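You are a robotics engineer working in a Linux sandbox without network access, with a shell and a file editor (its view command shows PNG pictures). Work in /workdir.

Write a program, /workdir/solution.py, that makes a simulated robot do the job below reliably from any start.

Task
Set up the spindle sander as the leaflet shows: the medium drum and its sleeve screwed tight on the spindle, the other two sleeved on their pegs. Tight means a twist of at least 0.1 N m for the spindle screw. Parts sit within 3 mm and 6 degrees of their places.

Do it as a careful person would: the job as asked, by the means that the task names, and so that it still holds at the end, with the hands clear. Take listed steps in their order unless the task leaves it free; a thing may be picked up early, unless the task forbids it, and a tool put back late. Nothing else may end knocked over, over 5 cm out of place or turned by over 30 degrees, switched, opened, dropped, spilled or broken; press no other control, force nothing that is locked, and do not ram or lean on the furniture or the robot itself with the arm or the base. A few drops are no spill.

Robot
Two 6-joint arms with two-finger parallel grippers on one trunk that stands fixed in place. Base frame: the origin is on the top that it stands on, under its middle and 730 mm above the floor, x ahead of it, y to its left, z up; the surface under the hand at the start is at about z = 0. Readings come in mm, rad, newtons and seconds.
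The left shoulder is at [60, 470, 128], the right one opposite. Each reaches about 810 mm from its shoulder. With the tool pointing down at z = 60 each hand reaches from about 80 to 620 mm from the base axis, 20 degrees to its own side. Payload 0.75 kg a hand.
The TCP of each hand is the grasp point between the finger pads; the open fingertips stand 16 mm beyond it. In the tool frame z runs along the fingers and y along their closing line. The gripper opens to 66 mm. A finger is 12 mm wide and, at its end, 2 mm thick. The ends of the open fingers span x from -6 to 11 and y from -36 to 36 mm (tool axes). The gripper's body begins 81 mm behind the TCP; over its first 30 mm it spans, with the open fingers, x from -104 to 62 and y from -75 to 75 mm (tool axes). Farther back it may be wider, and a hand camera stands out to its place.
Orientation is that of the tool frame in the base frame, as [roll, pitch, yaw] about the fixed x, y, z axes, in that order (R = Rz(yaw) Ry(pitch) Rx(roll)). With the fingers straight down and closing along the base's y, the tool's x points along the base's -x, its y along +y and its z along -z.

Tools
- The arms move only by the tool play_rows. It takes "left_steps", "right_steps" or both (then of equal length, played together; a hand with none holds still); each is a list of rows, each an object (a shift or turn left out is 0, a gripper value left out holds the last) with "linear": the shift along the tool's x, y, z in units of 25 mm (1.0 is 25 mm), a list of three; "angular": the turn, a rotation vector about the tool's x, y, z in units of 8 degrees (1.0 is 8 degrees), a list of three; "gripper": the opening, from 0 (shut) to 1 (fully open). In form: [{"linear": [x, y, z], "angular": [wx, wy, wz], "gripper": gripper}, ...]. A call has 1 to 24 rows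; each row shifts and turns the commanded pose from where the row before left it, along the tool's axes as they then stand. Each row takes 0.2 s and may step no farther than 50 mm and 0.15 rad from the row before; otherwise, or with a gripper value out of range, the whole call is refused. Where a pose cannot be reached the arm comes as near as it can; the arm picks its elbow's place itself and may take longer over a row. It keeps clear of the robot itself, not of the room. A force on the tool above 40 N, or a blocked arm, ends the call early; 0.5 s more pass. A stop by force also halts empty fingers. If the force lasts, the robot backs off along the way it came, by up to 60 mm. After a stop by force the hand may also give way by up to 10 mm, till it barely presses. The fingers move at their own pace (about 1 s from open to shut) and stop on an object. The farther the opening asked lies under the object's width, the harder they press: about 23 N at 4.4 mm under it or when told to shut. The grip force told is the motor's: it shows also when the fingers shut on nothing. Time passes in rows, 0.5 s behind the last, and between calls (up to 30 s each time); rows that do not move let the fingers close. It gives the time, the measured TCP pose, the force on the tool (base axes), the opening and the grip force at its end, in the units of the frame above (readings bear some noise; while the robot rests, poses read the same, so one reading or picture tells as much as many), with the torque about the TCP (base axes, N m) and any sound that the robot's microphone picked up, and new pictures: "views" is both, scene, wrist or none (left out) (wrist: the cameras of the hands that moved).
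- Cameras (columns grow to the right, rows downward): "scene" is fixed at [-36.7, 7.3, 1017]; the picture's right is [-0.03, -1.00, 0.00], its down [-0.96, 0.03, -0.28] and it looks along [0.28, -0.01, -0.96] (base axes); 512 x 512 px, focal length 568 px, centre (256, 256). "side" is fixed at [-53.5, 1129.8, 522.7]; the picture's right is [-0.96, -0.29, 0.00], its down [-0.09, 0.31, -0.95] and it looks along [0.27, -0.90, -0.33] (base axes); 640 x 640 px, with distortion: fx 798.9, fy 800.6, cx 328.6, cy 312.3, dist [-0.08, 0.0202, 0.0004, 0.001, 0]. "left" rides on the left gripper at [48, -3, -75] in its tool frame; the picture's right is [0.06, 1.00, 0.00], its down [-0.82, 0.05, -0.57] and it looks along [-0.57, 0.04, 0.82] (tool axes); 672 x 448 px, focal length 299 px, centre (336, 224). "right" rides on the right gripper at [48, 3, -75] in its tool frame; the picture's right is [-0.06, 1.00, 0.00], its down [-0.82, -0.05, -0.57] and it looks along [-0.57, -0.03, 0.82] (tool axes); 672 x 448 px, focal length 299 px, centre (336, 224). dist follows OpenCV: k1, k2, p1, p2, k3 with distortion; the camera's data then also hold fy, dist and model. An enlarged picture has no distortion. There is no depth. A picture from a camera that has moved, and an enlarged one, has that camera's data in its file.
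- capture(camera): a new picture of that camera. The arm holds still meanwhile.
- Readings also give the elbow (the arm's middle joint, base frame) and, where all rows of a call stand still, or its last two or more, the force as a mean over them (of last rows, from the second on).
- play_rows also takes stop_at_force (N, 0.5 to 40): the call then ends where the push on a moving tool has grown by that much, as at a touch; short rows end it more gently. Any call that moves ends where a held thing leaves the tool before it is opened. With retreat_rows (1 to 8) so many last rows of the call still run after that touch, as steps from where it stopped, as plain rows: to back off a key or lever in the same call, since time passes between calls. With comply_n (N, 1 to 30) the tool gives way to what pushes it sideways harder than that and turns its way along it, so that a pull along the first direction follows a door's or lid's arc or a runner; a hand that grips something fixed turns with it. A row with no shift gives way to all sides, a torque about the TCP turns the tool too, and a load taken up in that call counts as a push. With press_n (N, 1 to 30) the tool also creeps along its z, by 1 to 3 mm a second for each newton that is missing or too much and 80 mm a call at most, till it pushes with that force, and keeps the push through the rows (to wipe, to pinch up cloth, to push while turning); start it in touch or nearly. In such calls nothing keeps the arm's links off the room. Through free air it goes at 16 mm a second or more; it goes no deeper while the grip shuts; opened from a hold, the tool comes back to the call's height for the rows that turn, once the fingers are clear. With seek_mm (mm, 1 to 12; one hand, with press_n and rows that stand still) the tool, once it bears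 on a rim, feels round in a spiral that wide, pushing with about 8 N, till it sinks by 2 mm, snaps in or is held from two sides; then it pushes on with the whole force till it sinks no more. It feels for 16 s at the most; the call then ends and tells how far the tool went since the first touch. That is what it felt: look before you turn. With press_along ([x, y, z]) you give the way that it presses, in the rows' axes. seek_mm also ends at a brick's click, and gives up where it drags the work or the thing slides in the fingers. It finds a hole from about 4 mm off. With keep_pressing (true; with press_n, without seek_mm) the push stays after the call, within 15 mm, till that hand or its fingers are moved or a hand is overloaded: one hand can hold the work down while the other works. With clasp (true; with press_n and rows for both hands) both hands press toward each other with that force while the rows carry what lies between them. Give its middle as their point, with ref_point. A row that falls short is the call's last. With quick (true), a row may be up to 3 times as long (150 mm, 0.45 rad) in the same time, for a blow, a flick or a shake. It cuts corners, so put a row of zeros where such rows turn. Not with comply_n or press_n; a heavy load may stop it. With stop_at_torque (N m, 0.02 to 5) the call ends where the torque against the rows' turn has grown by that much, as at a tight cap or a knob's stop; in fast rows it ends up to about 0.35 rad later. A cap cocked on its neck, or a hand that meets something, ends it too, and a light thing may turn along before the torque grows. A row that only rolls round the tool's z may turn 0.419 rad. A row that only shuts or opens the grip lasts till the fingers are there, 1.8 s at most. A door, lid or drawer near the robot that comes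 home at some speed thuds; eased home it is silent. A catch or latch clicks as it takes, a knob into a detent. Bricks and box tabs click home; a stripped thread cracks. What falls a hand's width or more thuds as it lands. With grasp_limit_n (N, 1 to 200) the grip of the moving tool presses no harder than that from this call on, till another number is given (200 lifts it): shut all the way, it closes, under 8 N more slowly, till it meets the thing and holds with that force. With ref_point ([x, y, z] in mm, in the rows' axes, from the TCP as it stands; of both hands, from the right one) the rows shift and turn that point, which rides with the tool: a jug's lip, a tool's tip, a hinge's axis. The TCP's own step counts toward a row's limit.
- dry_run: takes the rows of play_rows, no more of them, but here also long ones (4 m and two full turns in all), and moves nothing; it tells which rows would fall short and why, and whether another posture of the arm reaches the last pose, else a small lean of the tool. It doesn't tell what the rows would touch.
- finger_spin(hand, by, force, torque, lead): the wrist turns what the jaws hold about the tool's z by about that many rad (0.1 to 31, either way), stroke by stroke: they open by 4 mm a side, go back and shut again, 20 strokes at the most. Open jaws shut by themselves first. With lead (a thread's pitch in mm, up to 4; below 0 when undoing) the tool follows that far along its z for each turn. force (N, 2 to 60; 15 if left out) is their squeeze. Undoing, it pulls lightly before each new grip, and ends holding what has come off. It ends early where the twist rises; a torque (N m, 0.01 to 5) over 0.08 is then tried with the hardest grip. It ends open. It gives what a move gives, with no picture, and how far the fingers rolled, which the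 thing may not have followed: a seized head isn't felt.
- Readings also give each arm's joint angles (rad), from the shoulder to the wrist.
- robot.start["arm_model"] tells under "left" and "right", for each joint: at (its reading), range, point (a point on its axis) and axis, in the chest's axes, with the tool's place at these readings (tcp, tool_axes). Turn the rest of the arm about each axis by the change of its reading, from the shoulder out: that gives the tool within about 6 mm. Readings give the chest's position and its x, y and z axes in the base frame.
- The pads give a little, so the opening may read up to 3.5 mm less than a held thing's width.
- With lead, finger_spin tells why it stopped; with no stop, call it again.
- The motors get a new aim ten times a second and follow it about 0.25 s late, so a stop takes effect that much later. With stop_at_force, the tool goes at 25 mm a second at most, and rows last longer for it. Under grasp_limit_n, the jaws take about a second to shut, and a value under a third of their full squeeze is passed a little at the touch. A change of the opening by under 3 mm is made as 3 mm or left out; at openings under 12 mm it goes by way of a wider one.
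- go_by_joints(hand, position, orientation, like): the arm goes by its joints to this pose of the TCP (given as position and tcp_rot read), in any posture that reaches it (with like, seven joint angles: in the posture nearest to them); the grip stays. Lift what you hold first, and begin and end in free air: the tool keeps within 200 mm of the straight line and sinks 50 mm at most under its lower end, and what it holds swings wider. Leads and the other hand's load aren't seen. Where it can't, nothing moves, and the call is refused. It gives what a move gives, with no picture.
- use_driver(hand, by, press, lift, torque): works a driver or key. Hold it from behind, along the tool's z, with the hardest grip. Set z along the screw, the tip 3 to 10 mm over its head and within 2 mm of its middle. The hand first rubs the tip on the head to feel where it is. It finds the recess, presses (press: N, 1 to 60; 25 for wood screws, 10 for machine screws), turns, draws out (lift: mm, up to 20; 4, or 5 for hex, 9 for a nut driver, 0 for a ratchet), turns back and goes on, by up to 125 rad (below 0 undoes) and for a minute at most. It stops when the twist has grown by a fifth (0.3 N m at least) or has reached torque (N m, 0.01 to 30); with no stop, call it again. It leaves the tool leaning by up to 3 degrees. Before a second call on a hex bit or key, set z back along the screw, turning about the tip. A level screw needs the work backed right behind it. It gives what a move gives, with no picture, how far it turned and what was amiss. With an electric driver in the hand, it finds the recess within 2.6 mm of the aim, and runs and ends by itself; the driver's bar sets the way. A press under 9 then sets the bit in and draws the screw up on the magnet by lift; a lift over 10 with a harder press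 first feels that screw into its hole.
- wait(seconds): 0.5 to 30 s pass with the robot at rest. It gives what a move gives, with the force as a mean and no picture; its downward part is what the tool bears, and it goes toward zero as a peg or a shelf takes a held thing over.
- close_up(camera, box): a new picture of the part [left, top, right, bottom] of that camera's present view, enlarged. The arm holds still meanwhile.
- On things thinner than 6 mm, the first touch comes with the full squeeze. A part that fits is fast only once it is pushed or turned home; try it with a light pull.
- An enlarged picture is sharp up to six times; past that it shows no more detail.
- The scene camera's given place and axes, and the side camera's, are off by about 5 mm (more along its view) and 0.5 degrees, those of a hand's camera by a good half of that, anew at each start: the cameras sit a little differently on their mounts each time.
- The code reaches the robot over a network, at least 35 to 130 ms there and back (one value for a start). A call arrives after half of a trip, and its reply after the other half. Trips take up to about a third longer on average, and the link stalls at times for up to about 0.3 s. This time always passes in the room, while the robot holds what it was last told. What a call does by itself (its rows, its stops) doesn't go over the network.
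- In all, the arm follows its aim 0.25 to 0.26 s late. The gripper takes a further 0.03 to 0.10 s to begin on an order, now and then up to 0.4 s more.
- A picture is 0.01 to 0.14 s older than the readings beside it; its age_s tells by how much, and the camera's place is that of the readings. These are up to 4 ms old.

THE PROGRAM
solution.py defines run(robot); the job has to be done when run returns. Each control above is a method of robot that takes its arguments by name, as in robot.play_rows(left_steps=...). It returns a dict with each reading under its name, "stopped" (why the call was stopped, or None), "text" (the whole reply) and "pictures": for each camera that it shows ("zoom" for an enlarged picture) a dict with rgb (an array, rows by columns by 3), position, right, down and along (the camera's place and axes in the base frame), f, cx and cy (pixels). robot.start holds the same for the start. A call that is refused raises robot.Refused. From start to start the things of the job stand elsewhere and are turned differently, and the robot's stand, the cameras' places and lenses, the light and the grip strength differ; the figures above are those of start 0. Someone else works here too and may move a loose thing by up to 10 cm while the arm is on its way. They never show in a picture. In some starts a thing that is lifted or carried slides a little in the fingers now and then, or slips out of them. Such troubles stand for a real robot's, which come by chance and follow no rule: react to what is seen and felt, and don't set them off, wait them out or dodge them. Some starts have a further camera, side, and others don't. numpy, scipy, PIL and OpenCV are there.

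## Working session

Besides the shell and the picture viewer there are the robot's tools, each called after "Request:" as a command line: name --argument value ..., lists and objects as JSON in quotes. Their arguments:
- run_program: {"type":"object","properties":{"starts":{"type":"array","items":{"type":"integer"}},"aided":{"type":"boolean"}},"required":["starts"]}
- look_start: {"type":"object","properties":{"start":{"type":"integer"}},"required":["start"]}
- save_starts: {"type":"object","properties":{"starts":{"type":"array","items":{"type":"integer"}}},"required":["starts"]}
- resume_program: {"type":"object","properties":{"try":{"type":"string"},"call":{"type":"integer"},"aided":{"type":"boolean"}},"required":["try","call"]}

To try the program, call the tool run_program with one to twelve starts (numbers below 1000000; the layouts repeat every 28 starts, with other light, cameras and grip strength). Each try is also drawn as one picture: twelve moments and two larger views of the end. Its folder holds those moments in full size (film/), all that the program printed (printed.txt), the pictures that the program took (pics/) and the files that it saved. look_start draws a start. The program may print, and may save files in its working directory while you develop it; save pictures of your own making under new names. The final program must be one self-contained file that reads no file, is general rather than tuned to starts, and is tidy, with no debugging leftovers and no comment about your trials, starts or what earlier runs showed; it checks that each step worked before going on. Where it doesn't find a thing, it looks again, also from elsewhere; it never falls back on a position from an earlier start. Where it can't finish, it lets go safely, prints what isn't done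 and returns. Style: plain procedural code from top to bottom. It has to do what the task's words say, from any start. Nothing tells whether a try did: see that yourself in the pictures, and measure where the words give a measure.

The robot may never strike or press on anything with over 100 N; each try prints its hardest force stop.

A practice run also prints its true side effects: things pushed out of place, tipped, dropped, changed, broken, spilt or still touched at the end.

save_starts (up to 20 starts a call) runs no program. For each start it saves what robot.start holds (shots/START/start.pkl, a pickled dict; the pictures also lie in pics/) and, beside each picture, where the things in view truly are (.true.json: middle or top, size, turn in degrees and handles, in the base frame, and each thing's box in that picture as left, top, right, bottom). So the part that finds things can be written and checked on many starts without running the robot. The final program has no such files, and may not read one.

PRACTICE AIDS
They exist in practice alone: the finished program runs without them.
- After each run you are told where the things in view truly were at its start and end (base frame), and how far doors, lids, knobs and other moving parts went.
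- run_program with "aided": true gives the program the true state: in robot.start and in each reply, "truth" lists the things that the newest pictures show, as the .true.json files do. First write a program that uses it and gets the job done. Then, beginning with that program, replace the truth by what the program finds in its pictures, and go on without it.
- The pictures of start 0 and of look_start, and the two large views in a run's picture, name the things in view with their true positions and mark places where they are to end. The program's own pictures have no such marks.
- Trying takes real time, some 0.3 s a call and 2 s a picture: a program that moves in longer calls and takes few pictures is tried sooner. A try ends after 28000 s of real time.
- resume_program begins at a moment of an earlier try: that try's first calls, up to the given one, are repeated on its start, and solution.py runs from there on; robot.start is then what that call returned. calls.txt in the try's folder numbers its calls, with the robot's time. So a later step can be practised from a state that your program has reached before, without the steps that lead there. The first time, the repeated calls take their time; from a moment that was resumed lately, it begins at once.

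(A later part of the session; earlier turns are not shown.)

```bash
cd /workdir && cat dev/n1.py && cat dev/p5.py && cat dev/ed.py && cat dev/lib.py && cat dev/dbg.py && cat dev/xh.py && cat build.py
```

```text
def body_of(pic, name, pose, margin=0):
    """Which pixels a part covers when it is grown by a margin."""
    part = PARTS[name]
    pieces = [(SHANK_RADIUS, 0, SHANK_LENGTH), (part.r, SHANK_LENGTH, part.h)] if name == 'screw' else [(part.r, 0, part.h)]
    return np.any([silhouette(pic, corners_of(cylinder(pose, *piece), margin)) for piece in pieces], 0)


def log_colours(pic):
    """For each pixel a one and the logarithms of its colours about their mean."""
    logs = np.log(pic.image + 3)
    return np.dstack([np.ones_like(logs[..., 0]), logs - logs.mean((0, 1))])


def slide_body(pic, name, guesses, reach):
    """Slides each guess over a view from above by up to reach pixels.

    Returns the pose at which colour best tells the part's body from its surroundings, and how well from 0 to 1.
    """
    logs, (first, second) = log_colours(pic), np.triu_indices(4)
    layers = np.moveaxis(logs[..., first] * logs[..., second] * pic.free[..., None], 2, 0).copy()
    best = guesses[0], 0.0
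    for pose in guesses:
        body, around = (np.float32(body_of(pic, name, pose, margin)[reach:-reach, reach:-reach]) for margin in (0, 5))
        inside, sums = (np.dstack([cv2.matchTemplate(layer, area, cv2.TM_CCORR) for layer in group]).astype(float)
                        for area, group in ((body, layers[:4]), (around, layers)))
        moments = np.zeros((*inside.shape, 4))
        moments[..., first, second] = moments[..., second, first] = sums
        weights = np.linalg.solve(moments + np.diag([1, *[COLOUR_NOISE ** 2 * around.sum()] * 3]), inside[..., None])
        explained = (inside * weights[..., 0]).sum(2) - inside[..., 0] ** 2 / (sums[..., 0] + 1)
        share = explained / (body.sum() * (1 - body.sum() / around.sum()) + 1) * sums[..., 0] / around.sum()
        if share.max() > best[1]:
            shift = np.subtract(np.unravel_index(share.argmax(), share.shape), reach)[::-1]
            grain = (pic.view[2, 3] - middle_of(name, pose)[2]) / pic.f
            best = shifted(pose, pic.view[:3, :2] @ shift * grain), share.max()
    return best


def contrasted(pic, name, pose):
    """A picture in the one shade that best tells a part from its surroundings. Shadows and gleams fade in it."""
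    logs, around = log_colours(pic), body_of(pic, name, pose, 6) & pic.free
    sure = around & (body_of(pic, name, pose, -0.6) | ~body_of(pic, name, pose, 0.6))
    moments = logs[sure].T @ logs[sure] + np.diag([1, *[COLOUR_NOISE ** 2 * sure.sum()] * 3])
    shade = logs @ np.linalg.solve(moments, logs[sure].T @ body_of(pic, name, pose)[sure]).astype(np.float32)
    shade = cv2.GaussianBlur(np.clip(shade, LO, HI), (0, 0), BL) * 100
    return Record(**{**vars(pic), 'image': np.dstack([shade] * 3), 'maps': None})
COLOUR_NOISE=0.02; LO,HI,BL=0.1,0.7,1.0
exec(open('/workdir/dev/lib.py').read()); exec(open('/workdir/dev/n1.py').read())
import re,time
def log(*a): pass
if len(sys.argv)>1: exec(sys.argv[1])
S=[]
for d in sorted(glob.glob('runs/036*')+glob.glob('runs/04[01]*')):
    for l in open(d+'/log.txt'):
        m=re.match(r'  part screw (\d+) ([\d.]+) \[(.*?)\]',l)
        if m and float(m[2])>0.45 and float(m[3].split()[2])<40: S.append((d,int(m[1]),float(m[2]),np.array(m[3].split(),float)))
ims=[]; last=None; rows={}; bad=[]
for d,n,sh,mid in S:
    pic,(pose,)=loadpic('%s/d%03d.pkl'%(d,n)); pose=pic.view@pose
    floor=12 if (d[-3:],n) not in [] and np.median([s[3][2] for s in S if s[0]==d and np.linalg.norm(s[3][:2]-mid[:2])<25])>8 else 0
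    ray=middle_of('screw',pose)-pic.view[:3,3]; h=np.arctan2(pose[1,2],pose[0,2])
    exp=resting('screw',at_level(pic,ray,floor+4.6)+[3,-2,0],floor,h+0.1,SCREW_TILT)
    near=from_above(pic,middle_of('screw',exp),30,0.5)
    g,r=slide_body(near,'screw',[resting('screw',middle_of('screw',exp),floor,h+0.1+a*DEG,SCREW_TILT) for a in range(-15,16,5)],20)
    c=contrasted(pic,'screw',g)
    p,share=fit_part(c,'screw',invert(pic.view)@g,[5,5,5,.1,.02,.001],5)
    z=middle_of('screw',pic.view@p)[2]-floor-4.6
    rows.setdefault(d[5:],[]).append('%d:%.0f>%.1f(%.2f %.2f)'%(n,mid[2]-floor-4.6,z,r,share)); 
    c.rgb=np.clip(c.image*3,0,255).astype(np.uint8); im=overlay(c,[(p,screw_edges,True)]); u=project(pic,middle_of('screw',p)).astype(int).clip([130,130],[542,318]); im=im[u[1]-130:u[1]+130,u[0]-130:u[0]+130].copy(); cv2.putText(im,'%s %d %.2f'%(d[-3:],n,share),(2,16),0,.6,(0,255,0)); ims.append((share,im))
for k,v in rows.items(): print(k[4:],*v)
ims.sort(key=lambda a:a[0]); grid([i for _,i in ims[:18]]+[i for _,i in ims[-6:]],6); print(np.mean([s for s,_ in ims]))
def sub(f,a,b,c=1):
    f='/workdir/'+f; s=open(f).read(); assert a in s,(f,a); open(f,'w').write(s.replace(a,b,c))
def setfn(f,name,text):
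    """replace (or append) a top-level function"""
    import re
    f='/workdir/'+f; s=open(f).read(); m=re.search(r'^def %s\(.*?(?=^\n\n(?:def |# ---)|\Z)'%name,s,re.S|re.M); text=text.strip('\n')+'\n'
    s=s[:m.start()]+text+s[m.end():] if m else s+'\n\n'+text
    open(f,'w').write(s)
import glob,pickle,sys,json; sys.path.insert(0,"/workdir")
for f in sorted(glob.glob('/workdir/src/*.py'))+['/workdir/dev/dbg.py']: exec(compile(open(f).read(),f,'exec'))
def grid(ims,n,w=None):
    if w: ims=[cv2.resize(i,(w,w*i.shape[0]//i.shape[1]),interpolation=cv2.INTER_AREA) for i in ims]
    H=max(i.shape[0] for i in ims); W=max(i.shape[1] for i in ims)
    ims=[np.pad(i,((0,H-i.shape[0]),(0,W-i.shape[1]),(0,0))) for i in ims]
    ims=ims+[ims[0]*0]*(-len(ims)%n)
    cv2.imwrite('/workdir/v/m.png',np.vstack([np.hstack(ims[i:i+n]) for i in range(0,len(ims),n)])[...,::-1])
TN={'washer':'bottom washer','medium drum':'medium rubber drum','medium sleeve':'medium sanding sleeve','throat ring':'throat ring','clamp disc':'clamp disc','screw':'spindle screw','large drum':'large rubber drum','small drum':'small rubber drum','large sleeve':'large sanding sleeve','small sleeve':'small sanding sleeve'}
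def loadpic(f):
    tag,p,poses=pickle.load(open(f,'rb'))
    rgb=cv2.imdecode(p.png,1)
    pic=as_picture(dict(rgb=rgb,right=p.view[:3,0],down=p.view[:3,1],along=p.view[:3,2],position=p.view[:3,3],f=p.f,cx=p.centre[0]+.5,cy=p.centre[1]+.5))
    pic.bare=pic.free.copy(); pic.free=np.unpackbits(p.free)[:rgb.shape[0]*rgb.shape[1]].reshape(rgb.shape[:2]).astype(bool); pic.held=p.held
    return pic,poses
def sub(f,a,b,c=1):
    s=open(f).read(); assert a in s,(f,a); open(f,'w').write(s.replace(a,b,c))


def overlay(pic, items, scale=1):
    im = cv2.resize(np.clip(255 * (pic.rgb / 255.) ** 0.75, 0, 255).astype(np.uint8), None, fx=scale, fy=scale, interpolation=cv2.INTER_CUBIC)
    for k, (pose, outline, held) in enumerate(items):
        e = visible_edges(pic, pose, outline, held)
        for u in project(pic, carry(pose, e[:, :3])):
            cv2.circle(im, (int(((u[0] + .5) * scale - .5) * 16), int(((u[1] + .5) * scale - .5) * 16)), 14, [(0, 255, 255), (255, 0, 255), (0, 255, 0)][k % 3], -1, cv2.LINE_AA, 4)
    return im


DBG = Record(n=0, verbose=False, keep=True, more={})
import builtins


def log(*a):
    with open('log.txt', 'a') as f: builtins.print(*a, file=f)

np.set_printoptions(precision=2, suppress=True, linewidth=170)


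def savepic(pic, f):
    import pickle
    pickle.dump(('bench', Record(f=pic.f, centre=pic.centre, view=pic.view, held=None, png=cv2.imencode('.png', pic.rgb)[1], free=np.packbits(pic.free)), []), open(f, 'wb'))


def show(tag, pic, items):
    DBG.n += 1
    cv2.imwrite('d%03d_%s.jpg' % (DBG.n, tag.replace(' ', '_')), overlay(pic, items)[..., ::-1], [cv2.IMWRITE_JPEG_QUALITY, 90])
    if items and DBG.keep:
        import pickle
        pickle.dump((tag, Record(f=pic.f, centre=pic.centre, view=pic.view, held=pic.held, png=cv2.imencode('.png', pic.rgb)[1], free=np.packbits(pic.free)), [i[0] for i in items]), open('d%03d.pkl' % DBG.n, 'wb'))
    return DBG.n
import pickle
class Counter:
    def __init__(s, r): s.r = r; s.n = 0; s.start = r.start; s.Refused = r.Refused
    def __getattr__(s, k):
        def f(**kw):
            s.n += 1; return getattr(s.r, k)(**kw)
        return f
def dump(cell, name):
    global new_arm
    pickle.dump((cell.robot.n, Record(**{**vars(cell), 'robot': None, 'arms': [Record(**{**vars(a), 'robot': None}) for a in cell.arms]})), open(name.replace(' ', '_') + '.pkl', 'wb'))
    log('dump', name, 'call', cell.robot.n)
def load(robot, f):
    robot.n, cell = pickle.load(open(f, 'rb')); cell.robot = robot
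    for a in cell.arms: a.robot = robot
    return cell
def dev_start(cell, steps):
    robot = Counter(cell.robot); DBG.t = robot.start['t']; DBG.reply = robot.start
    cell.robot = robot
    for a in cell.arms: a.robot = robot
    if RESUME:
        cell = load(robot, RESUME); last = RESUME.split('/')[-1][:-4].replace('_', ' ')
        steps = steps[steps.index(last) + 1:] if last in steps else steps
    return cell, steps
if RESUME:
    def new_cell(robot): return Record(robot=robot, arms=[])
# usage: build.py final | build.py [extra files]  -> solution.py
import sys,glob
src=''.join(open(f).read() for f in sorted(glob.glob('/workdir/src/*.py')))
if sys.argv[1:]==['final']:
    src=''.join(l for l in src.splitlines(True) if '#DBG' not in l)
else:
    src+=open('/workdir/dev/dbg.py').read()+''.join('\n\n'+open(f).read() for f in sys.argv[1:])
compile(src,'solution.py','exec')
open('/workdir/solution.py','w').write(src); print(len(src.splitlines()),'lines')
```

```bash
cd /workdir && cat src/d_arm.py src/e_room.py
```

```text
# ---------------------------------------------------------------- moving an arm

def new_arm(robot, hand):
    """An arm's state. q and aim are joint angles as read and as commanded; offsets make q the true ones."""
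    arm = Record(robot=robot, hand=hand, camera=as_picture(robot.start['pictures'][hand]), mount=nominal_mount(hand),
                 offsets=np.zeros(6), trim=np.zeros(6), held=None, grasp=None, adrift=False)
    take_readings(arm, robot.start)
    arm.aim = arm.q.copy()
    return arm


def take_readings(arm, reply):
    DBG.t, DBG.reply = reply['t'], reply  #DBG
    arm.q = np.delete(reply[arm.hand + '_joint angles'], 2)
    arm.width = reply[arm.hand + '_grip_width']
    arm.force = np.array(reply[arm.hand + '_wrist_force'])
    arm.stopped = reply.get('stopped')
    arm.heard = reply.get('text', '').partition('heard:')[2]


def tool_now(arm):
    return tool_of(arm.hand, arm.q + arm.offsets)


def tool_aimed(arm):
    """Where the tool would be if it had followed its last order."""
    return tool_of(arm.hand, arm.aim - arm.trim + arm.offsets)


def rows_between(a, b):
    """Rows that take the commanded pose from a to b within the limits of a row."""
    step = invert(a) @ b
    spin = turn_vector(step[:3, :3])
    count = int(max(np.linalg.norm(step[:3, 3]) / 49, np.linalg.norm(spin) / 0.148)) + 1
    return [{'linear': (turn(spin * i / count).T @ step[:3, 3] / count / 25).tolist(),
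             'angular': (spin / count / DEG / 8).tolist()} for i in range(count)]


def follow(arm, path, opening=None, **options):
    """Moves through a list of true joint vectors. Returns whether the move ran to its end."""
    rows = []
    for q in path:
        aim = q - arm.offsets + arm.trim
        rows += rows_between(tool_of(arm.hand, arm.aim), tool_of(arm.hand, aim))
        arm.aim = aim
    if opening is not None:
        rows[0]['gripper'] = float(np.clip(opening / FULL_OPENING, 0, 1))
    for first in range(0, len(rows), 24):
        take_readings(arm, arm.robot.play_rows(**{arm.hand + '_steps': rows[first:first + 24]}, **options))
        if arm.stopped:
            log('STOP', DBG.t, arm.hand, arm.stopped)  #DBG
            arm.aim, arm.adrift = arm.q.copy(), True
            return False
    return True


def eased(length, step):
    """Fractions of a way in steps of at most the given size, slower at both ends."""
    ramp = np.linspace(0, 1, int(1.35 * length / step) + 2)[1:]
    return ramp - 0.35 * np.sin(2 * np.pi * ramp) / (2 * np.pi)


def straight_path(hand, start, goal, step):
    spin, shift = turn_vector(start[:3, :3].T @ goal[:3, :3]), goal[:3, 3] - start[:3, 3]
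    return [joints_of(hand, frame(start[:3, :3] @ turn(f * spin), start[:3, 3] + f * shift))
            for f in eased(max(np.linalg.norm(shift), 200 * np.linalg.norm(spin)), step)]


def joint_path(corners, step):
    """Eased steps through the corners of a way in joint space."""
    corners = np.array(corners)
    marks = np.r_[0, np.cumsum(np.linalg.norm(np.diff(corners, axis=0) * JOINT_SWEEP, axis=1) + 1e-6)]
    return np.transpose([np.interp(eased(marks[-1], step) * marks[-1], marks, joint) for joint in corners.T])


def go_straight(arm, goal, step=20, **options):
    return follow(arm, straight_path(arm.hand, tool_aimed(arm), goal, step), **options)


def come_down(arm, goal, gain=0.7):
    """Reaches a pose in free air and learns how far the joints lag there.

    Each joint arrives from beyond the play of its friction, and in the direction that it needs to go on
    downward. That makes the lag repeatable.
    """
    q, above = joints_of(arm.hand, goal), shifted(goal, 20 * UP)
    back = joints_of(arm.hand, above) - q
    back = np.where(np.abs(back) > 0.008, np.sign(back), np.sign(RUN_UP)) * np.clip(np.abs(back), np.abs(RUN_UP), 0.12)
    start = tool_aimed(arm)
    if np.linalg.norm(start[:3, 3] - goal[:3, 3]) > 36:
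        path = straight_path(arm.hand, start, above, 18)
    else:
        path = [(arm.aim - arm.trim + arm.offsets + q + back) / 2]
    if not follow(arm, path + [q + share * back for share in (1, 1, 0.85, 0.55, 0.25, 0.07, 0)]):
        return False
    arm.trim = np.clip(arm.trim + gain * (arm.aim - arm.trim - arm.q), -0.06, 0.06)
    return True


def set_opening(arm, opening, **options):
    rows = [{'gripper': float(np.clip(opening / FULL_OPENING, 0, 1))}, {}]
    take_readings(arm, arm.robot.play_rows(**{arm.hand + '_steps': rows}, **options))


def settle(arm, aim):
    """Orders the arm by its joints to a pose close by in free air, so that its commanded pose is known again."""
    tool = tool_of(arm.hand, aim)
    angles = Rotation.from_matrix(tool[:3, :3]).as_euler('xyz')
    take_readings(arm, arm.robot.go_by_joints(hand=arm.hand, position=tool[:3, 3].tolist(),
                                              orientation=angles.tolist(), like=np.insert(aim, 2, 0).tolist()))
    arm.aim, arm.adrift = aim.copy(), False


# ---------------------------------------------------------------- keeping clear

def box(pose, low, high):
    low, high = np.array(low, float), np.array(high, float)
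    return pose @ frame(origin=(low + high) / 2), (high - low) / 2, False


def slab(pose, half, low, high):
    return box(pose, (*np.negative(half), low), (*half, high))


def cylinder(pose, radius, low, high):
    return pose @ frame(origin=(0, 0, (low + high) / 2)), np.array([radius, radius, (high - low) / 2]), True


def seat_pose(sander, name, level=None):
    x, y, z = PARTS[name].seat
    return sander @ frame(origin=(x, y, z if level is None else level))


def sander_gap(board, sander):
    """How far the sander's foot is above the board where that bears it. It may hang tilted over the edge."""
    x, y, _ = carry(invert(board) @ sander, SANDER_WEIGHT)
    support = carry(board, [*np.clip([x, y], np.negative(BOARD_HALF), BOARD_HALF), 0])
    return SANDER_FOOT - carry(invert(sander), support)[2]


def stand_on(board):
    """The driver's pose in its block, with a patch facing the board's right end."""
    return board @ frame(about_z(-90 * DEG), np.add(TOOL_BLOCK, (BLOCK_TOP - SOCKET_DEPTH) * UP))


def middle_of(name, pose):
    return carry(pose, THINGS[name].h / 2 * UP)


def sander_solids(cell):
    """The sander with the parts that are on it."""
    sander = cell.sander
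    return [slab(sander, TABLE_HALF, SANDER_FOOT, 0),
            box(sander, (0, -PLATE_HALF, SANDER_FOOT), (PLATE_END, PLATE_HALF, PLATE_TOP)),
            cylinder(sander, SPINDLE_RADIUS, 0, SPINDLE_TOP),
            *(cylinder(sander @ frame(origin=(*peg, 0)), SPINDLE_RADIUS, PLATE_TOP, PEG_TOP)
              for peg in (LARGE_PEG, SMALL_PEG)),
            *(cylinder(seat_pose(sander, name), PARTS[name].r, 0, PARTS[name].h) for name in cell.fitted)]


def fixed_solids(cell):
    """What else stands on the bench. A leaflet that was not seen is taken to stand all along the board."""
    leaflet, half = cell.leaflet, LEAFLET_HALF
    if leaflet is None:
        leaflet, half = cell.board @ frame(origin=(LEAFLET_FOOT, 0, -BOARD_TOP)), BOARD_HALF[1]
    driver = [] if cell.driver is None else [slab(cell.driver, DRIVER_HALF, NOSE_LOW, DRIVER.h + 2),
                                             cylinder(cell.driver, 2 * SHAFT_RADIUS, 0, NOSE_LOW)]
    return [slab(cell.stand, BLOCK_HALF[::-1], SOCKET_DEPTH - BLOCK_TOP, SOCKET_DEPTH), *driver,
            box(leaflet @ frame(about_y(LEAFLET_LEAN)), (0, -half, 0), (60, half, LEAFLET_HEIGHT)),
            cylinder(np.eye(4), POLE_RADIUS, 0, POLE_TOP), cylinder(np.eye(4), POLE_RADIUS + 20, 0, FOOT_TOP),
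            *(cylinder(frame(origin=SHOULDER[hand] * [1, 1, 0]), radius, 0, top) for hand in HANDS
              for radius, top in ((FOOT_RADIUS, FOOT_TOP), (TURRET_RADIUS, TURRET_TOP)))]


def solids_of(cell, arm=None, but=None):
    """Everything that an arm has to keep clear of, as boxes and cylinders, apart from the named part."""
    middle = frame(origin=cell.board[:3, 3])
    found = [slab(np.eye(4), (1500, 1500), -50, 0), slab(cell.board, BOARD_HALF, -BOARD_TOP, 0),
             *sander_solids(cell), *fixed_solids(cell),
             box(middle, (-900, -1500, -50), (900, RIGHT_WALL, 1500)), box(middle, (BACK_WALL, -900, -50), (900, 900, 1500))]
    found += [cylinder(cell.board @ frame(origin=(x, y, 0)), STAND_RADIUS, 0, top) for x, y, top in STANDS.values()]
    found += [cylinder(pose, PARTS[name].r + 3, 0, PARTS[name].h) for name, pose in cell.parts.items() if name != but]
    found += [cylinder(tool_now(other), 120, -350, 20) for other in cell.arms if arm and other is not arm]
    return Record(back=np.array([invert(pose) for pose, _, _ in found]), half=np.array([s[1] for s in found]),
                  round=np.array([s[2] for s in found]), shunned=cell.shunned)


def distances(solids, points):
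    """The distance of each point from each solid, below zero inside it."""
    local = np.abs(np.asarray(points) @ solids.back[:, :3, :3].transpose(0, 2, 1) + solids.back[:, None, :3, 3])
    local[solids.round, :, 0] = np.linalg.norm(local[solids.round, :, :2], axis=2)
    local[solids.round, :, 1] = 0
    beyond = local - solids.half[:, None]
    return np.linalg.norm(np.maximum(beyond, 0), axis=2) + np.minimum(beyond.max(2), 0)


def hand_shape(opening, held=None, grasp=None):
    """Points of the hand and of what it holds, in tool axes, each with the room that it needs."""
    points = [(x, side * (opening / 2 + y), FINGER_TIP[2] - back, min(back / 6, 6))
              for back, low, high, inner, outer in FINGER_SECTIONS
              for side in (-1, 1) for x in (low, high) for y in (inner, outer)]
    for low, high, counts in HAND_BLOCKS:
        grid = np.meshgrid(*[np.linspace(*span) for span in zip(low, high, counts)], [8])
        points += list(np.stack(grid, -1).reshape(-1, 4))
    if held:
        part = THINGS[held]
        rims = np.vstack([circle_edges([0, 0, z], part.r, 10)[:, :3] for z in (0, part.h / 2, part.h)])
        points += list(np.c_[carry(grasp, rims), np.zeros(len(rims))])
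    return np.array(points)


def room_to(solids, hand, q, shape):
    """The room left between each solid and each point of an arm that stands at these true joint angles."""
    tool = tool_of(hand, q)
    links = np.linspace(carry(tool, [0, 0, -HAND_LENGTH]), elbow_of(hand, q), 6)
    return distances(solids, np.vstack([carry(tool, shape[:, :3]), links])) - np.r_[shape[:, 3], [LINK_RADIUS] * 6]


def clearance(solids, hand, q, shape):
    return room_to(solids, hand, q, shape).min()


def detours(hand, q):
    """Joint angles above a pose: its own, with the tool lifted, and with the arm swung up about its shoulder."""
    lifted = [joints_of(hand, shifted(tool_of(hand, q), height * UP)) for height in (50, 110, 180)]
    swung = [q + [0, -angle, 0, 0, angle * np.cos(q[3]), 0] for angle in (0.11, 0.22, 0.33, 0.44)]
    others = np.clip(lifted + swung, np.minimum(q, JOINT_LOW), np.maximum(q, JOINT_HIGH))
    return [q] + [p for p in others if np.abs(p - q).max() < 1 and wrist_reach(p) > 110]


def least_spare(solids, hand, path, shape, ends, limit):
    """By how much a path keeps clear beyond what its ends allow. The count stops once it is under the limit."""
    least = np.inf
    for q in path:
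        needed = min(25, *(room - 2 + 0.1 * np.linalg.norm((q - end) * JOINT_SWEEP) for end, room in ends))
        least = min(least, clearance(solids, hand, q, shape) - needed)
        if least < limit:
            break
    return least


def free_way(solids, hand, first, last, shape):
    """The corners of the shortest way between two joint poses that keeps well clear, or else of the clearest."""
    ends = [(q, clearance(solids, hand, q, shape)) for q in (first, last)]
    ways = [np.array([first, a, (a + b) / 2 + [aside, 0, 0, 0, 0, 0], b, last])
            for a in detours(hand, first) for b in detours(hand, last) for aside in (0, -0.3, 0.3)]
    best, chosen = -np.inf, None
    for way in sorted(ways, key=lambda way: np.linalg.norm(np.diff(way, axis=0) * JOINT_SWEEP, axis=1).sum()):
        spare = least_spare(solids, hand, joint_path(way, 25), shape, ends, best)
        if spare > best:
            best, chosen = spare, way
        if spare >= 0:
            break
    log('travel', hand, round(np.abs(chosen[1] - first).max(), 2), round(np.abs(chosen[3] - last).max(), 2), round(best, 1), np.round([e[1] for e in ends]), np.round(chosen[2] - (chosen[1] + chosen[3]) / 2, 1)[0])  #DBG
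    return chosen


def travel(cell, arm, goal, opening=None):
    """Takes the tool through free air to a pose. Returns whether it got there."""
    if arm.adrift:
        settle(arm, arm.q)
    shape = hand_shape(max(arm.width, opening or 0), arm.held, arm.grasp)
    way = free_way(solids_of(cell, arm, arm.held), arm.hand, arm.aim - arm.trim + arm.offsets,
                   joints_of(arm.hand, goal), shape)
    if not follow(arm, joint_path(way, 25 if arm.held else 38), opening):
        return False
    if np.abs(arm.aim - arm.q).max() > 0.09:
        log('ADRIFT', (arm.aim - arm.q) / DEG)  #DBG
        settle(arm, arm.aim)
    return True


def park(cell, arm):
    goal = frame(pointing_down(0), SHOULDER[arm.hand] + PARKED)
    if np.linalg.norm(tool_now(arm)[:3, 3] - goal[:3, 3]) > 30:
        travel(cell, arm, goal, None if arm.held else FULL_OPENING)
```

```bash
cd /workdir && cat src/f_look.py
```

```text
# ---------------------------------------------------------------- looking through a hand's camera

def enlarged(robot, camera, whole, around=None, radius=0):
    """A picture free of distortion, enlarged to a ball given in the camera's frame if there is one."""
    size = np.array(whole.free.shape[::-1])
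    half, middle = size / 2, size / 2
    if around is not None:
        half = half * np.clip(radius * whole.f / around[2] / half[1], 1 / 5.5, 1)
        middle = np.clip(project(whole, around), half, size - half)
    corners = np.r_[middle - half, middle + half].round().astype(int).tolist()
    return as_picture(robot.close_up(camera=camera, box=corners)['pictures']['zoom'])


def snap(arm, around=None, radius=0):
    """A picture from the hand's camera with the fingers masked."""
    pic = enlarged(arm.robot, arm.hand, arm.camera, around, radius)
    pic.view = tool_now(arm) @ arm.mount
    pic.bare = pic.free.copy()
    mask_fingers(pic, arm.mount, arm.width)
    return pic


def find_sander(cell, pic, expected, reach):
    """The sander's pose as a picture shows it, searched within reach pixels of the expected one, or None.

    If the outline fits poorly there, it is searched more widely and turned as well.
    """
    def outline(eye):
        return sander_edges(eye, cell.fitted, pic.held[0] if pic.held else '')

    guess, share = invert(pic.view) @ expected, 0
    if reach < 40:
        start = slide_outline(pic, [guess], outline, reach) if reach else guess
        pose, share, count = fit_outline(pic, start, outline, [5, 5, 5, 0.005, 0.005, 0.005])
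    if share < 0.8:
        turns = [(0, 0, a * DEG) for a in (-7, -3.5, 0, 3.5, 7)]
        for scale in (1, 0.93, 1.07):
            start = slide_outline(pic, variants(guess, np.zeros(3), [scale], turns), outline, max(reach, 44))
            start = fit_outline(pic, start, outline, [20, 20, 20, 0.08, 0.08, 0.08], (12, 10, 8, 6))[0]
            other = fit_outline(pic, start, outline, [5, 5, 5, 0.02, 0.02, 0.02])
            if share == 0 or other[1] > share + 0.06:
                log('  wide', round(share, 2), round(other[1], 2))  #DBG
                pose, share, count = other
    log('  sander', show('sander', pic, [(pose, outline, True)] + ([(pic.held[1], lambda e: part_edges(pic.held[0], e), False)] if pic.held else [])), round(share, 2), count, (pic.view @ pose)[:3, 3] - expected[:3, 3], turn_vector((pic.view @ pose)[:3, :3] @ expected[:3, :3].T) / DEG)  #DBG
    return pic.view @ pose if share > 0.58 and count > 30 else None


def fit_mount(arm, pic):
    """How far the camera sits off its nominal mount, in six numbers, from the fingers' outline, or None."""
    bare = Record(**{**vars(pic), 'free': pic.bare, 'maps': None})
    edges, tip = finger_edges(arm.width), frame(origin=FINGER_TIP)
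    edges[:, :3] -= FINGER_TIP
    guesses = variants(invert(nominal_mount(arm.hand)) @ tip, np.zeros(3), np.linspace(0.88, 1.12, 9))
    pose, share, _ = max((fit_outline(bare, slide_outline(bare, [guess], lambda eye: edges, 30), lambda eye: edges,
                                      [4, 4, 4, 0.008, 0.008, 0.008]) for guess in guesses), key=lambda found: found[1])
    if share < .85: log('  mount', show('mount', bare, [(pose, lambda eye: edges, True)]), round(share, 2), (tip @ invert(pose))[:3, 3])  #DBG
    step = invert(nominal_mount(arm.hand)) @ tip @ invert(pose)
    return np.r_[step[:3, 3], turn_vector(step[:3, :3])] if share > 0.75 else None


def camera_over(arm, place, heading, slant, height):
    """The tool's pose at which its camera looks at a place from that height, slanting toward the heading."""
    axes = pointing_down(heading, slant - 35 * DEG)
    eye = place + height * np.array([-np.cos(heading) * np.tan(slant), -np.sin(heading) * np.tan(slant), 1])
    return frame(axes, eye - axes @ arm.mount[:3, 3])


def calibration_poses(cell, arm, count):
    """Tool poses that show the sander from well apart."""
    solids, shape, choices = solids_of(cell, arm), hand_shape(FULL_OPENING), []
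    middle = carry(cell.sander, [30, 0, 0])
    for heading in heading_from(arm.hand, middle) + np.arange(-120, 121, 20) * DEG:
        for slant in np.array([12, 25, 38, 50, 58]) * DEG:
            q = joints_of(arm.hand, camera_over(arm, middle, heading, slant, 235))
            if joint_room(q) > 0.05 and clearance(solids, arm.hand, q, shape) > 40:
                choices.append((slant, q))
    steep = max(40 * DEG, min(slant for slant, _ in choices) + 10 * DEG)
    choices = [q for slant, q in choices if slant < steep]
    chosen = [min(choices, key=lambda q: abs(q[5]) + abs(q[3]))]
    while len(chosen) < count:
        chosen.append(max(choices, key=lambda q: min(np.linalg.norm((q - c) * [2, 2, 2, 2, 2, 1]) for c in chosen)))
    return [tool_of(arm.hand, q) for q in chosen[:1] + sorted(chosen[1:], key=lambda q: q[5])]


def solve_calibration(cell, views, mounts, start):
    """The joint offsets, camera mounts and sander pose that best explain the views taken so far."""
    doubt = np.r_[OFFSET_DOUBT, MOUNT_DOUBT, OFFSET_DOUBT, MOUNT_DOUBT, SANDER_DOUBT]

    def apply(x):
        for arm, part in zip(cell.arms, (x * doubt)[:18].reshape(2, 9)):
            arm.offsets = part[:6]
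            arm.mount = frame(turn(part[6:]), FINGER_TIP - turn(part[6:]) @ FINGER_TIP) @ mounts[arm.hand]
        cell.sander = start @ nudge((x * doubt)[18:])

    def residuals(x):
        apply(x)
        errors = [invert(cell.sander) @ tool_of(arm.hand, q + arm.offsets) @ arm.mount @ seen for arm, q, seen in views]
        gap = sander_gap(cell.board, shifted(cell.sander, (start - cell.sander)[:3, 3] * [1, 1, 0]))
        return np.concatenate([x, [gap / 1.5]] + [np.r_[e[:3, 3] / 0.8, turn_vector(e[:3, :3]) / 0.005] for e in errors])

    found = least_squares(residuals, np.zeros(24), loss='soft_l1', f_scale=2, ftol=1e-4)
    apply(found.x)
    if len(views) in (5, 10): log('  calib', (found.x * doubt)[:18] / DEG, cell.sander[:3, 3], cell.sander[:2, 2] / DEG, 'worst', np.abs(found.fun[25:]).reshape(-1, 6).max(1))  #DBG


def calibrate(cell):
    """Looks at the sander with each hand. Returns whether both saw it often enough."""
    views, mounts, start = [], {arm.hand: arm.mount for arm in cell.arms}, cell.sander
    for arm in cell.arms[::-1]:
        steps, seen = [], 0
        for goal in calibration_poses(cell, arm, 5):
            travel(cell, arm, goal, FULL_OPENING)
            pic = snap(arm)
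            steps += [step for step in [fit_mount(arm, pic)] if step is not None]
            sander = find_sander(cell, pic, cell.sander, 90 if seen < 2 else 44)
            if steps:
                mounts[arm.hand] = nominal_mount(arm.hand) @ nudge(np.median(steps, axis=0))
            if sander is not None:
                seen += 1
                views.append((arm, arm.q, invert(pic.view) @ sander))
                solve_calibration(cell, views, mounts, start)
        park(cell, arm)
        if seen < 2:
            return False
    shift = (cell.sander - start)[:3, 3] * [1, 1, 0]
    cell.scene_shift, cell.board = cell.scene_shift + shift, shifted(cell.board, shift)
    cell.stand = cell.driver = stand_on(cell.board)
    cell.leaflet = None if cell.leaflet is None else shifted(cell.leaflet, shift)
    cell.parts = {name: shifted(pose, shift) for name, pose in cell.parts.items()}
    return True


def fit_part(pic, name, guess, doubt, reach, width=None):
    """A part's pose in the camera's frame and the share of its outline that fits, searched within reach mm.

    With a width, the part is the one in the fingers, which squeeze a soft part out of round.
    """
    part, loose = PARTS[name], width is None
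    pivot = UP * (part.h / 2 if loose else part.grip)
    oval = np.array([1, 1 if loose or part.h < 30 else min(1, (width + PAD_GIVE) / 2 / part.r), 1])

    def outline(eye):
        return part_edges(name, eye / oval + pivot) * np.tile(oval, 2) - np.r_[pivot, 0, 0, 0]

    DBG.outline = lambda e: outline(e - pivot) + np.r_[pivot, 0, 0, 0]  #DBG
    pose = guess @ frame(origin=pivot)
    depth = max(pose[2, 3], 40)
    turns = [np.zeros(3)] + [np.eye(3)[axis] * share * doubt[3 + axis] for axis in (0, 1)
                             for share in (-1, -0.5, 0.5, 1) if doubt[3 + axis] > 0.05]
    scales = 1 + np.linspace(-1, 1, 3) * min(reach, doubt[2], 6) / depth
    pose = slide_outline(pic, variants(pose, np.zeros(3), scales, turns), outline,
                         int(np.clip(reach * pic.f / depth, 4, 70)), loose)
    first = np.clip(1.5 * pic.f / depth, 4, 10)
    pose, share, _ = fit_outline(pic, pose, outline, doubt, (first, 0.7 * first, 0.5 * first, 2, 2), loose)
    for step in (0.03, 0.015):
        for start in variants(pose, np.zeros(3), 1 + np.array([-step, step]) * min(1, doubt[2] / 4)):
            other, other_share, _ = fit_outline(pic, slide_outline(pic, [start], outline, 6, loose), outline, doubt,
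                                                (3, 2, 2), loose)
            if other_share > share + 0.02:
                pose, share = other, other_share
    return pose @ frame(origin=-pivot), share


def find_part(arm, name, expected, reach, least=0.55):
    """A loose part's pose from a close look at where it is expected, or None."""
    part = PARTS[name]
    middle = carry(invert(tool_now(arm) @ arm.mount) @ expected, [0, 0, part.h / 2])
    pic = snap(arm, middle, np.hypot(part.r, part.h / 2) + reach + 6)
    slant = abs(expected[2, 2])
    doubt = [reach / 2 + 2] * 3 + ([0.01, 0.01] if slant > UPRIGHT else [0.12, 0.1 if slant > 0.3 else 0.02]) + [0.001]
    pose, share = fit_part(pic, name, invert(pic.view) @ expected, doubt, reach)
    log('  part', name, show('part', pic, [(pose, lambda e: part_edges(name, e), True)]), round(share, 2), carry(pic.view @ pose, [0, 0, part.h / 2]), carry(pic.view @ pose, [0, 0, part.h / 2]) - carry(expected, [0, 0, part.h / 2]), (pic.view @ pose)[:3, 2])  #DBG
    return pic.view @ pose if share > least else None


def shows_colour(pic, name, top):
    """Whether a fair share of a part's top face, given by its pose in the camera's frame, has the part's colour."""
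    part = PARTS[name]
    usual, spread = np.float32(COLOURS[part.colour])
    pixels = project(pic, carry(top, circle_edges([0, 0, 0], (part.r + part.bore) / 2, 40)[:, :3]))
    tint = np.log(sample(pic.image, pixels[None])[0] + 3) @ TINT + COLOURS['steel'][0]
    DBG.colour = np.mean(np.linalg.norm(((tint - usual) / (spread + 0.1))[:, 1:], axis=1) < 2)  #DBG
    return part.colour in ('steel', 'black') or np.mean(np.linalg.norm(((tint - usual) / (spread + 0.1))[:, 1:], axis=1) < 2) > 0.2


def find_on_post(cell, arm, name):
    """A part's pose on its spindle or peg as the hand's camera shows it from above, and its height over its seat."""
    part = PARTS[name]
    sander = find_sander(cell, snap(arm), cell.sander, 24)
    if sander is None:
        return None, np.inf
    seat = seat_pose(sander, name)
    pic = snap(arm, carry(invert(tool_now(arm) @ arm.mount) @ seat, (part.h + 5) * UP), part.r + 18)

    def outline(eye):
        edges = part_edges(name, eye + part.h * UP)
        edges = edges[edges[:, 2] > (0 if name == 'screw' else part.h - 4)]
        if name in ('washer', 'throat ring'):
            post = SPINDLE_RADIUS if name == 'washer' else PARTS['medium sleeve'].r
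            edges = edges[~behind_cylinder(edges[:, :3], eye + part.h * UP, post + 1, 0, SPINDLE_TOP - HOLE_FLOOR)]
        if name == 'screw':
            edges = edges[edges[:, 2] > SHANK_LENGTH - 4]
        return edges - np.r_[part.h * UP, 0, 0, 0]

    tops = [invert(pic.view) @ seat @ frame(origin=(part.h + height) * UP)
            for height in (0, 3, 6, 9, 13, 18, 24, 31, 39, 48, 58) if height < part.entry - part.seat[2] + 8]
    tries = [fit_outline(pic, slide_outline(pic, [top], outline, int(1.5 * pic.f / top[2, 3]) + 2), outline,
                         [1, 1, 2, 0.02, 0.02, 0.001], (4, 3, 2)) for top in tops]
    heights = [(invert(seat) @ pic.view @ top)[2, 3] - part.h for top, _, _ in tries]
    best = np.argmax([share - 0.1 * (abs(height) > SEATED) for (_, share, _), height in zip(tries, heights)])
    log('  post', name, show('post', pic, [(tries[best][0], outline, True)]), round(tries[best][1], 2), (invert(seat) @ pic.view @ tries[best][0])[:3, 3] - part.h * UP, np.round([t[1] for t in tries][:5], 2), np.round(heights[:5], 1))  #DBG
    if tries[best][1] < 0.45 or not shows_colour(pic, name, tries[best][0]):
        log('  not on post', shows_colour(pic, name, tries[best][0]))  #DBG
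        return None, np.inf
    return pic.view @ tries[best][0] @ frame(origin=-part.h * UP), heights[best]


def measure_grasp(arm):
    """Measures from a close look how the held part sits in the fingers. Returns whether it was seen there."""
    name, part = arm.held, PARTS[arm.held]
    guess, cocked = invert(arm.mount) @ arm.grasp, 0.18 if name == 'screw' else 0.01
    pic = snap(arm, carry(guess, [0, 0, part.h * 0.6]), np.hypot(part.r, part.h / 2) + 8)
    pose, share = fit_part(pic, name, guess, [1.5, 0.4, 1.5, cocked, 0.015, 0.001], 3, arm.width)
    if share < 0.8:
        other, other_share = fit_part(pic, name, guess, [5, 0.4, 5, cocked + 0.02, 0.2, 0.001], 14, arm.width)
        if other_share > share + 0.1:
            pose, share = other, other_share
    log('  held', name, show('held', pic, [(pose, DBG.outline, False)]), round(share, 2), (invert(guess) @ pose)[:3, 3], turn_vector((invert(guess) @ pose)[:3, :3]) / DEG, 'y', carry(arm.mount @ pose, [0, 0, PARTS[name].grip])[1].round(2))  #DBG
    if share > 0.45:
        arm.grasp = arm.mount @ pose
    return share > 0.45


def grasp_unchanged(arm, pic):
    """Whether a picture shows the held part where it was measured."""
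    known = invert(arm.mount) @ arm.grasp
    pose, share = fit_part(pic, arm.held, known, [1, 0.4, 1, 0.01, 0.03, 0.001], 3, arm.width)
    ends = [[0, 0, 0], [0, 0, PARTS[arm.held].h]]
    moved = np.abs(project(pic, carry(pose, ends)) - project(pic, carry(known, ends))).max()
    if not (share > 0.45 and moved < 1.8): log('  changed', round(share, 2), round(moved, 1))  #DBG
    return share > 0.45 and moved < 1.8
```

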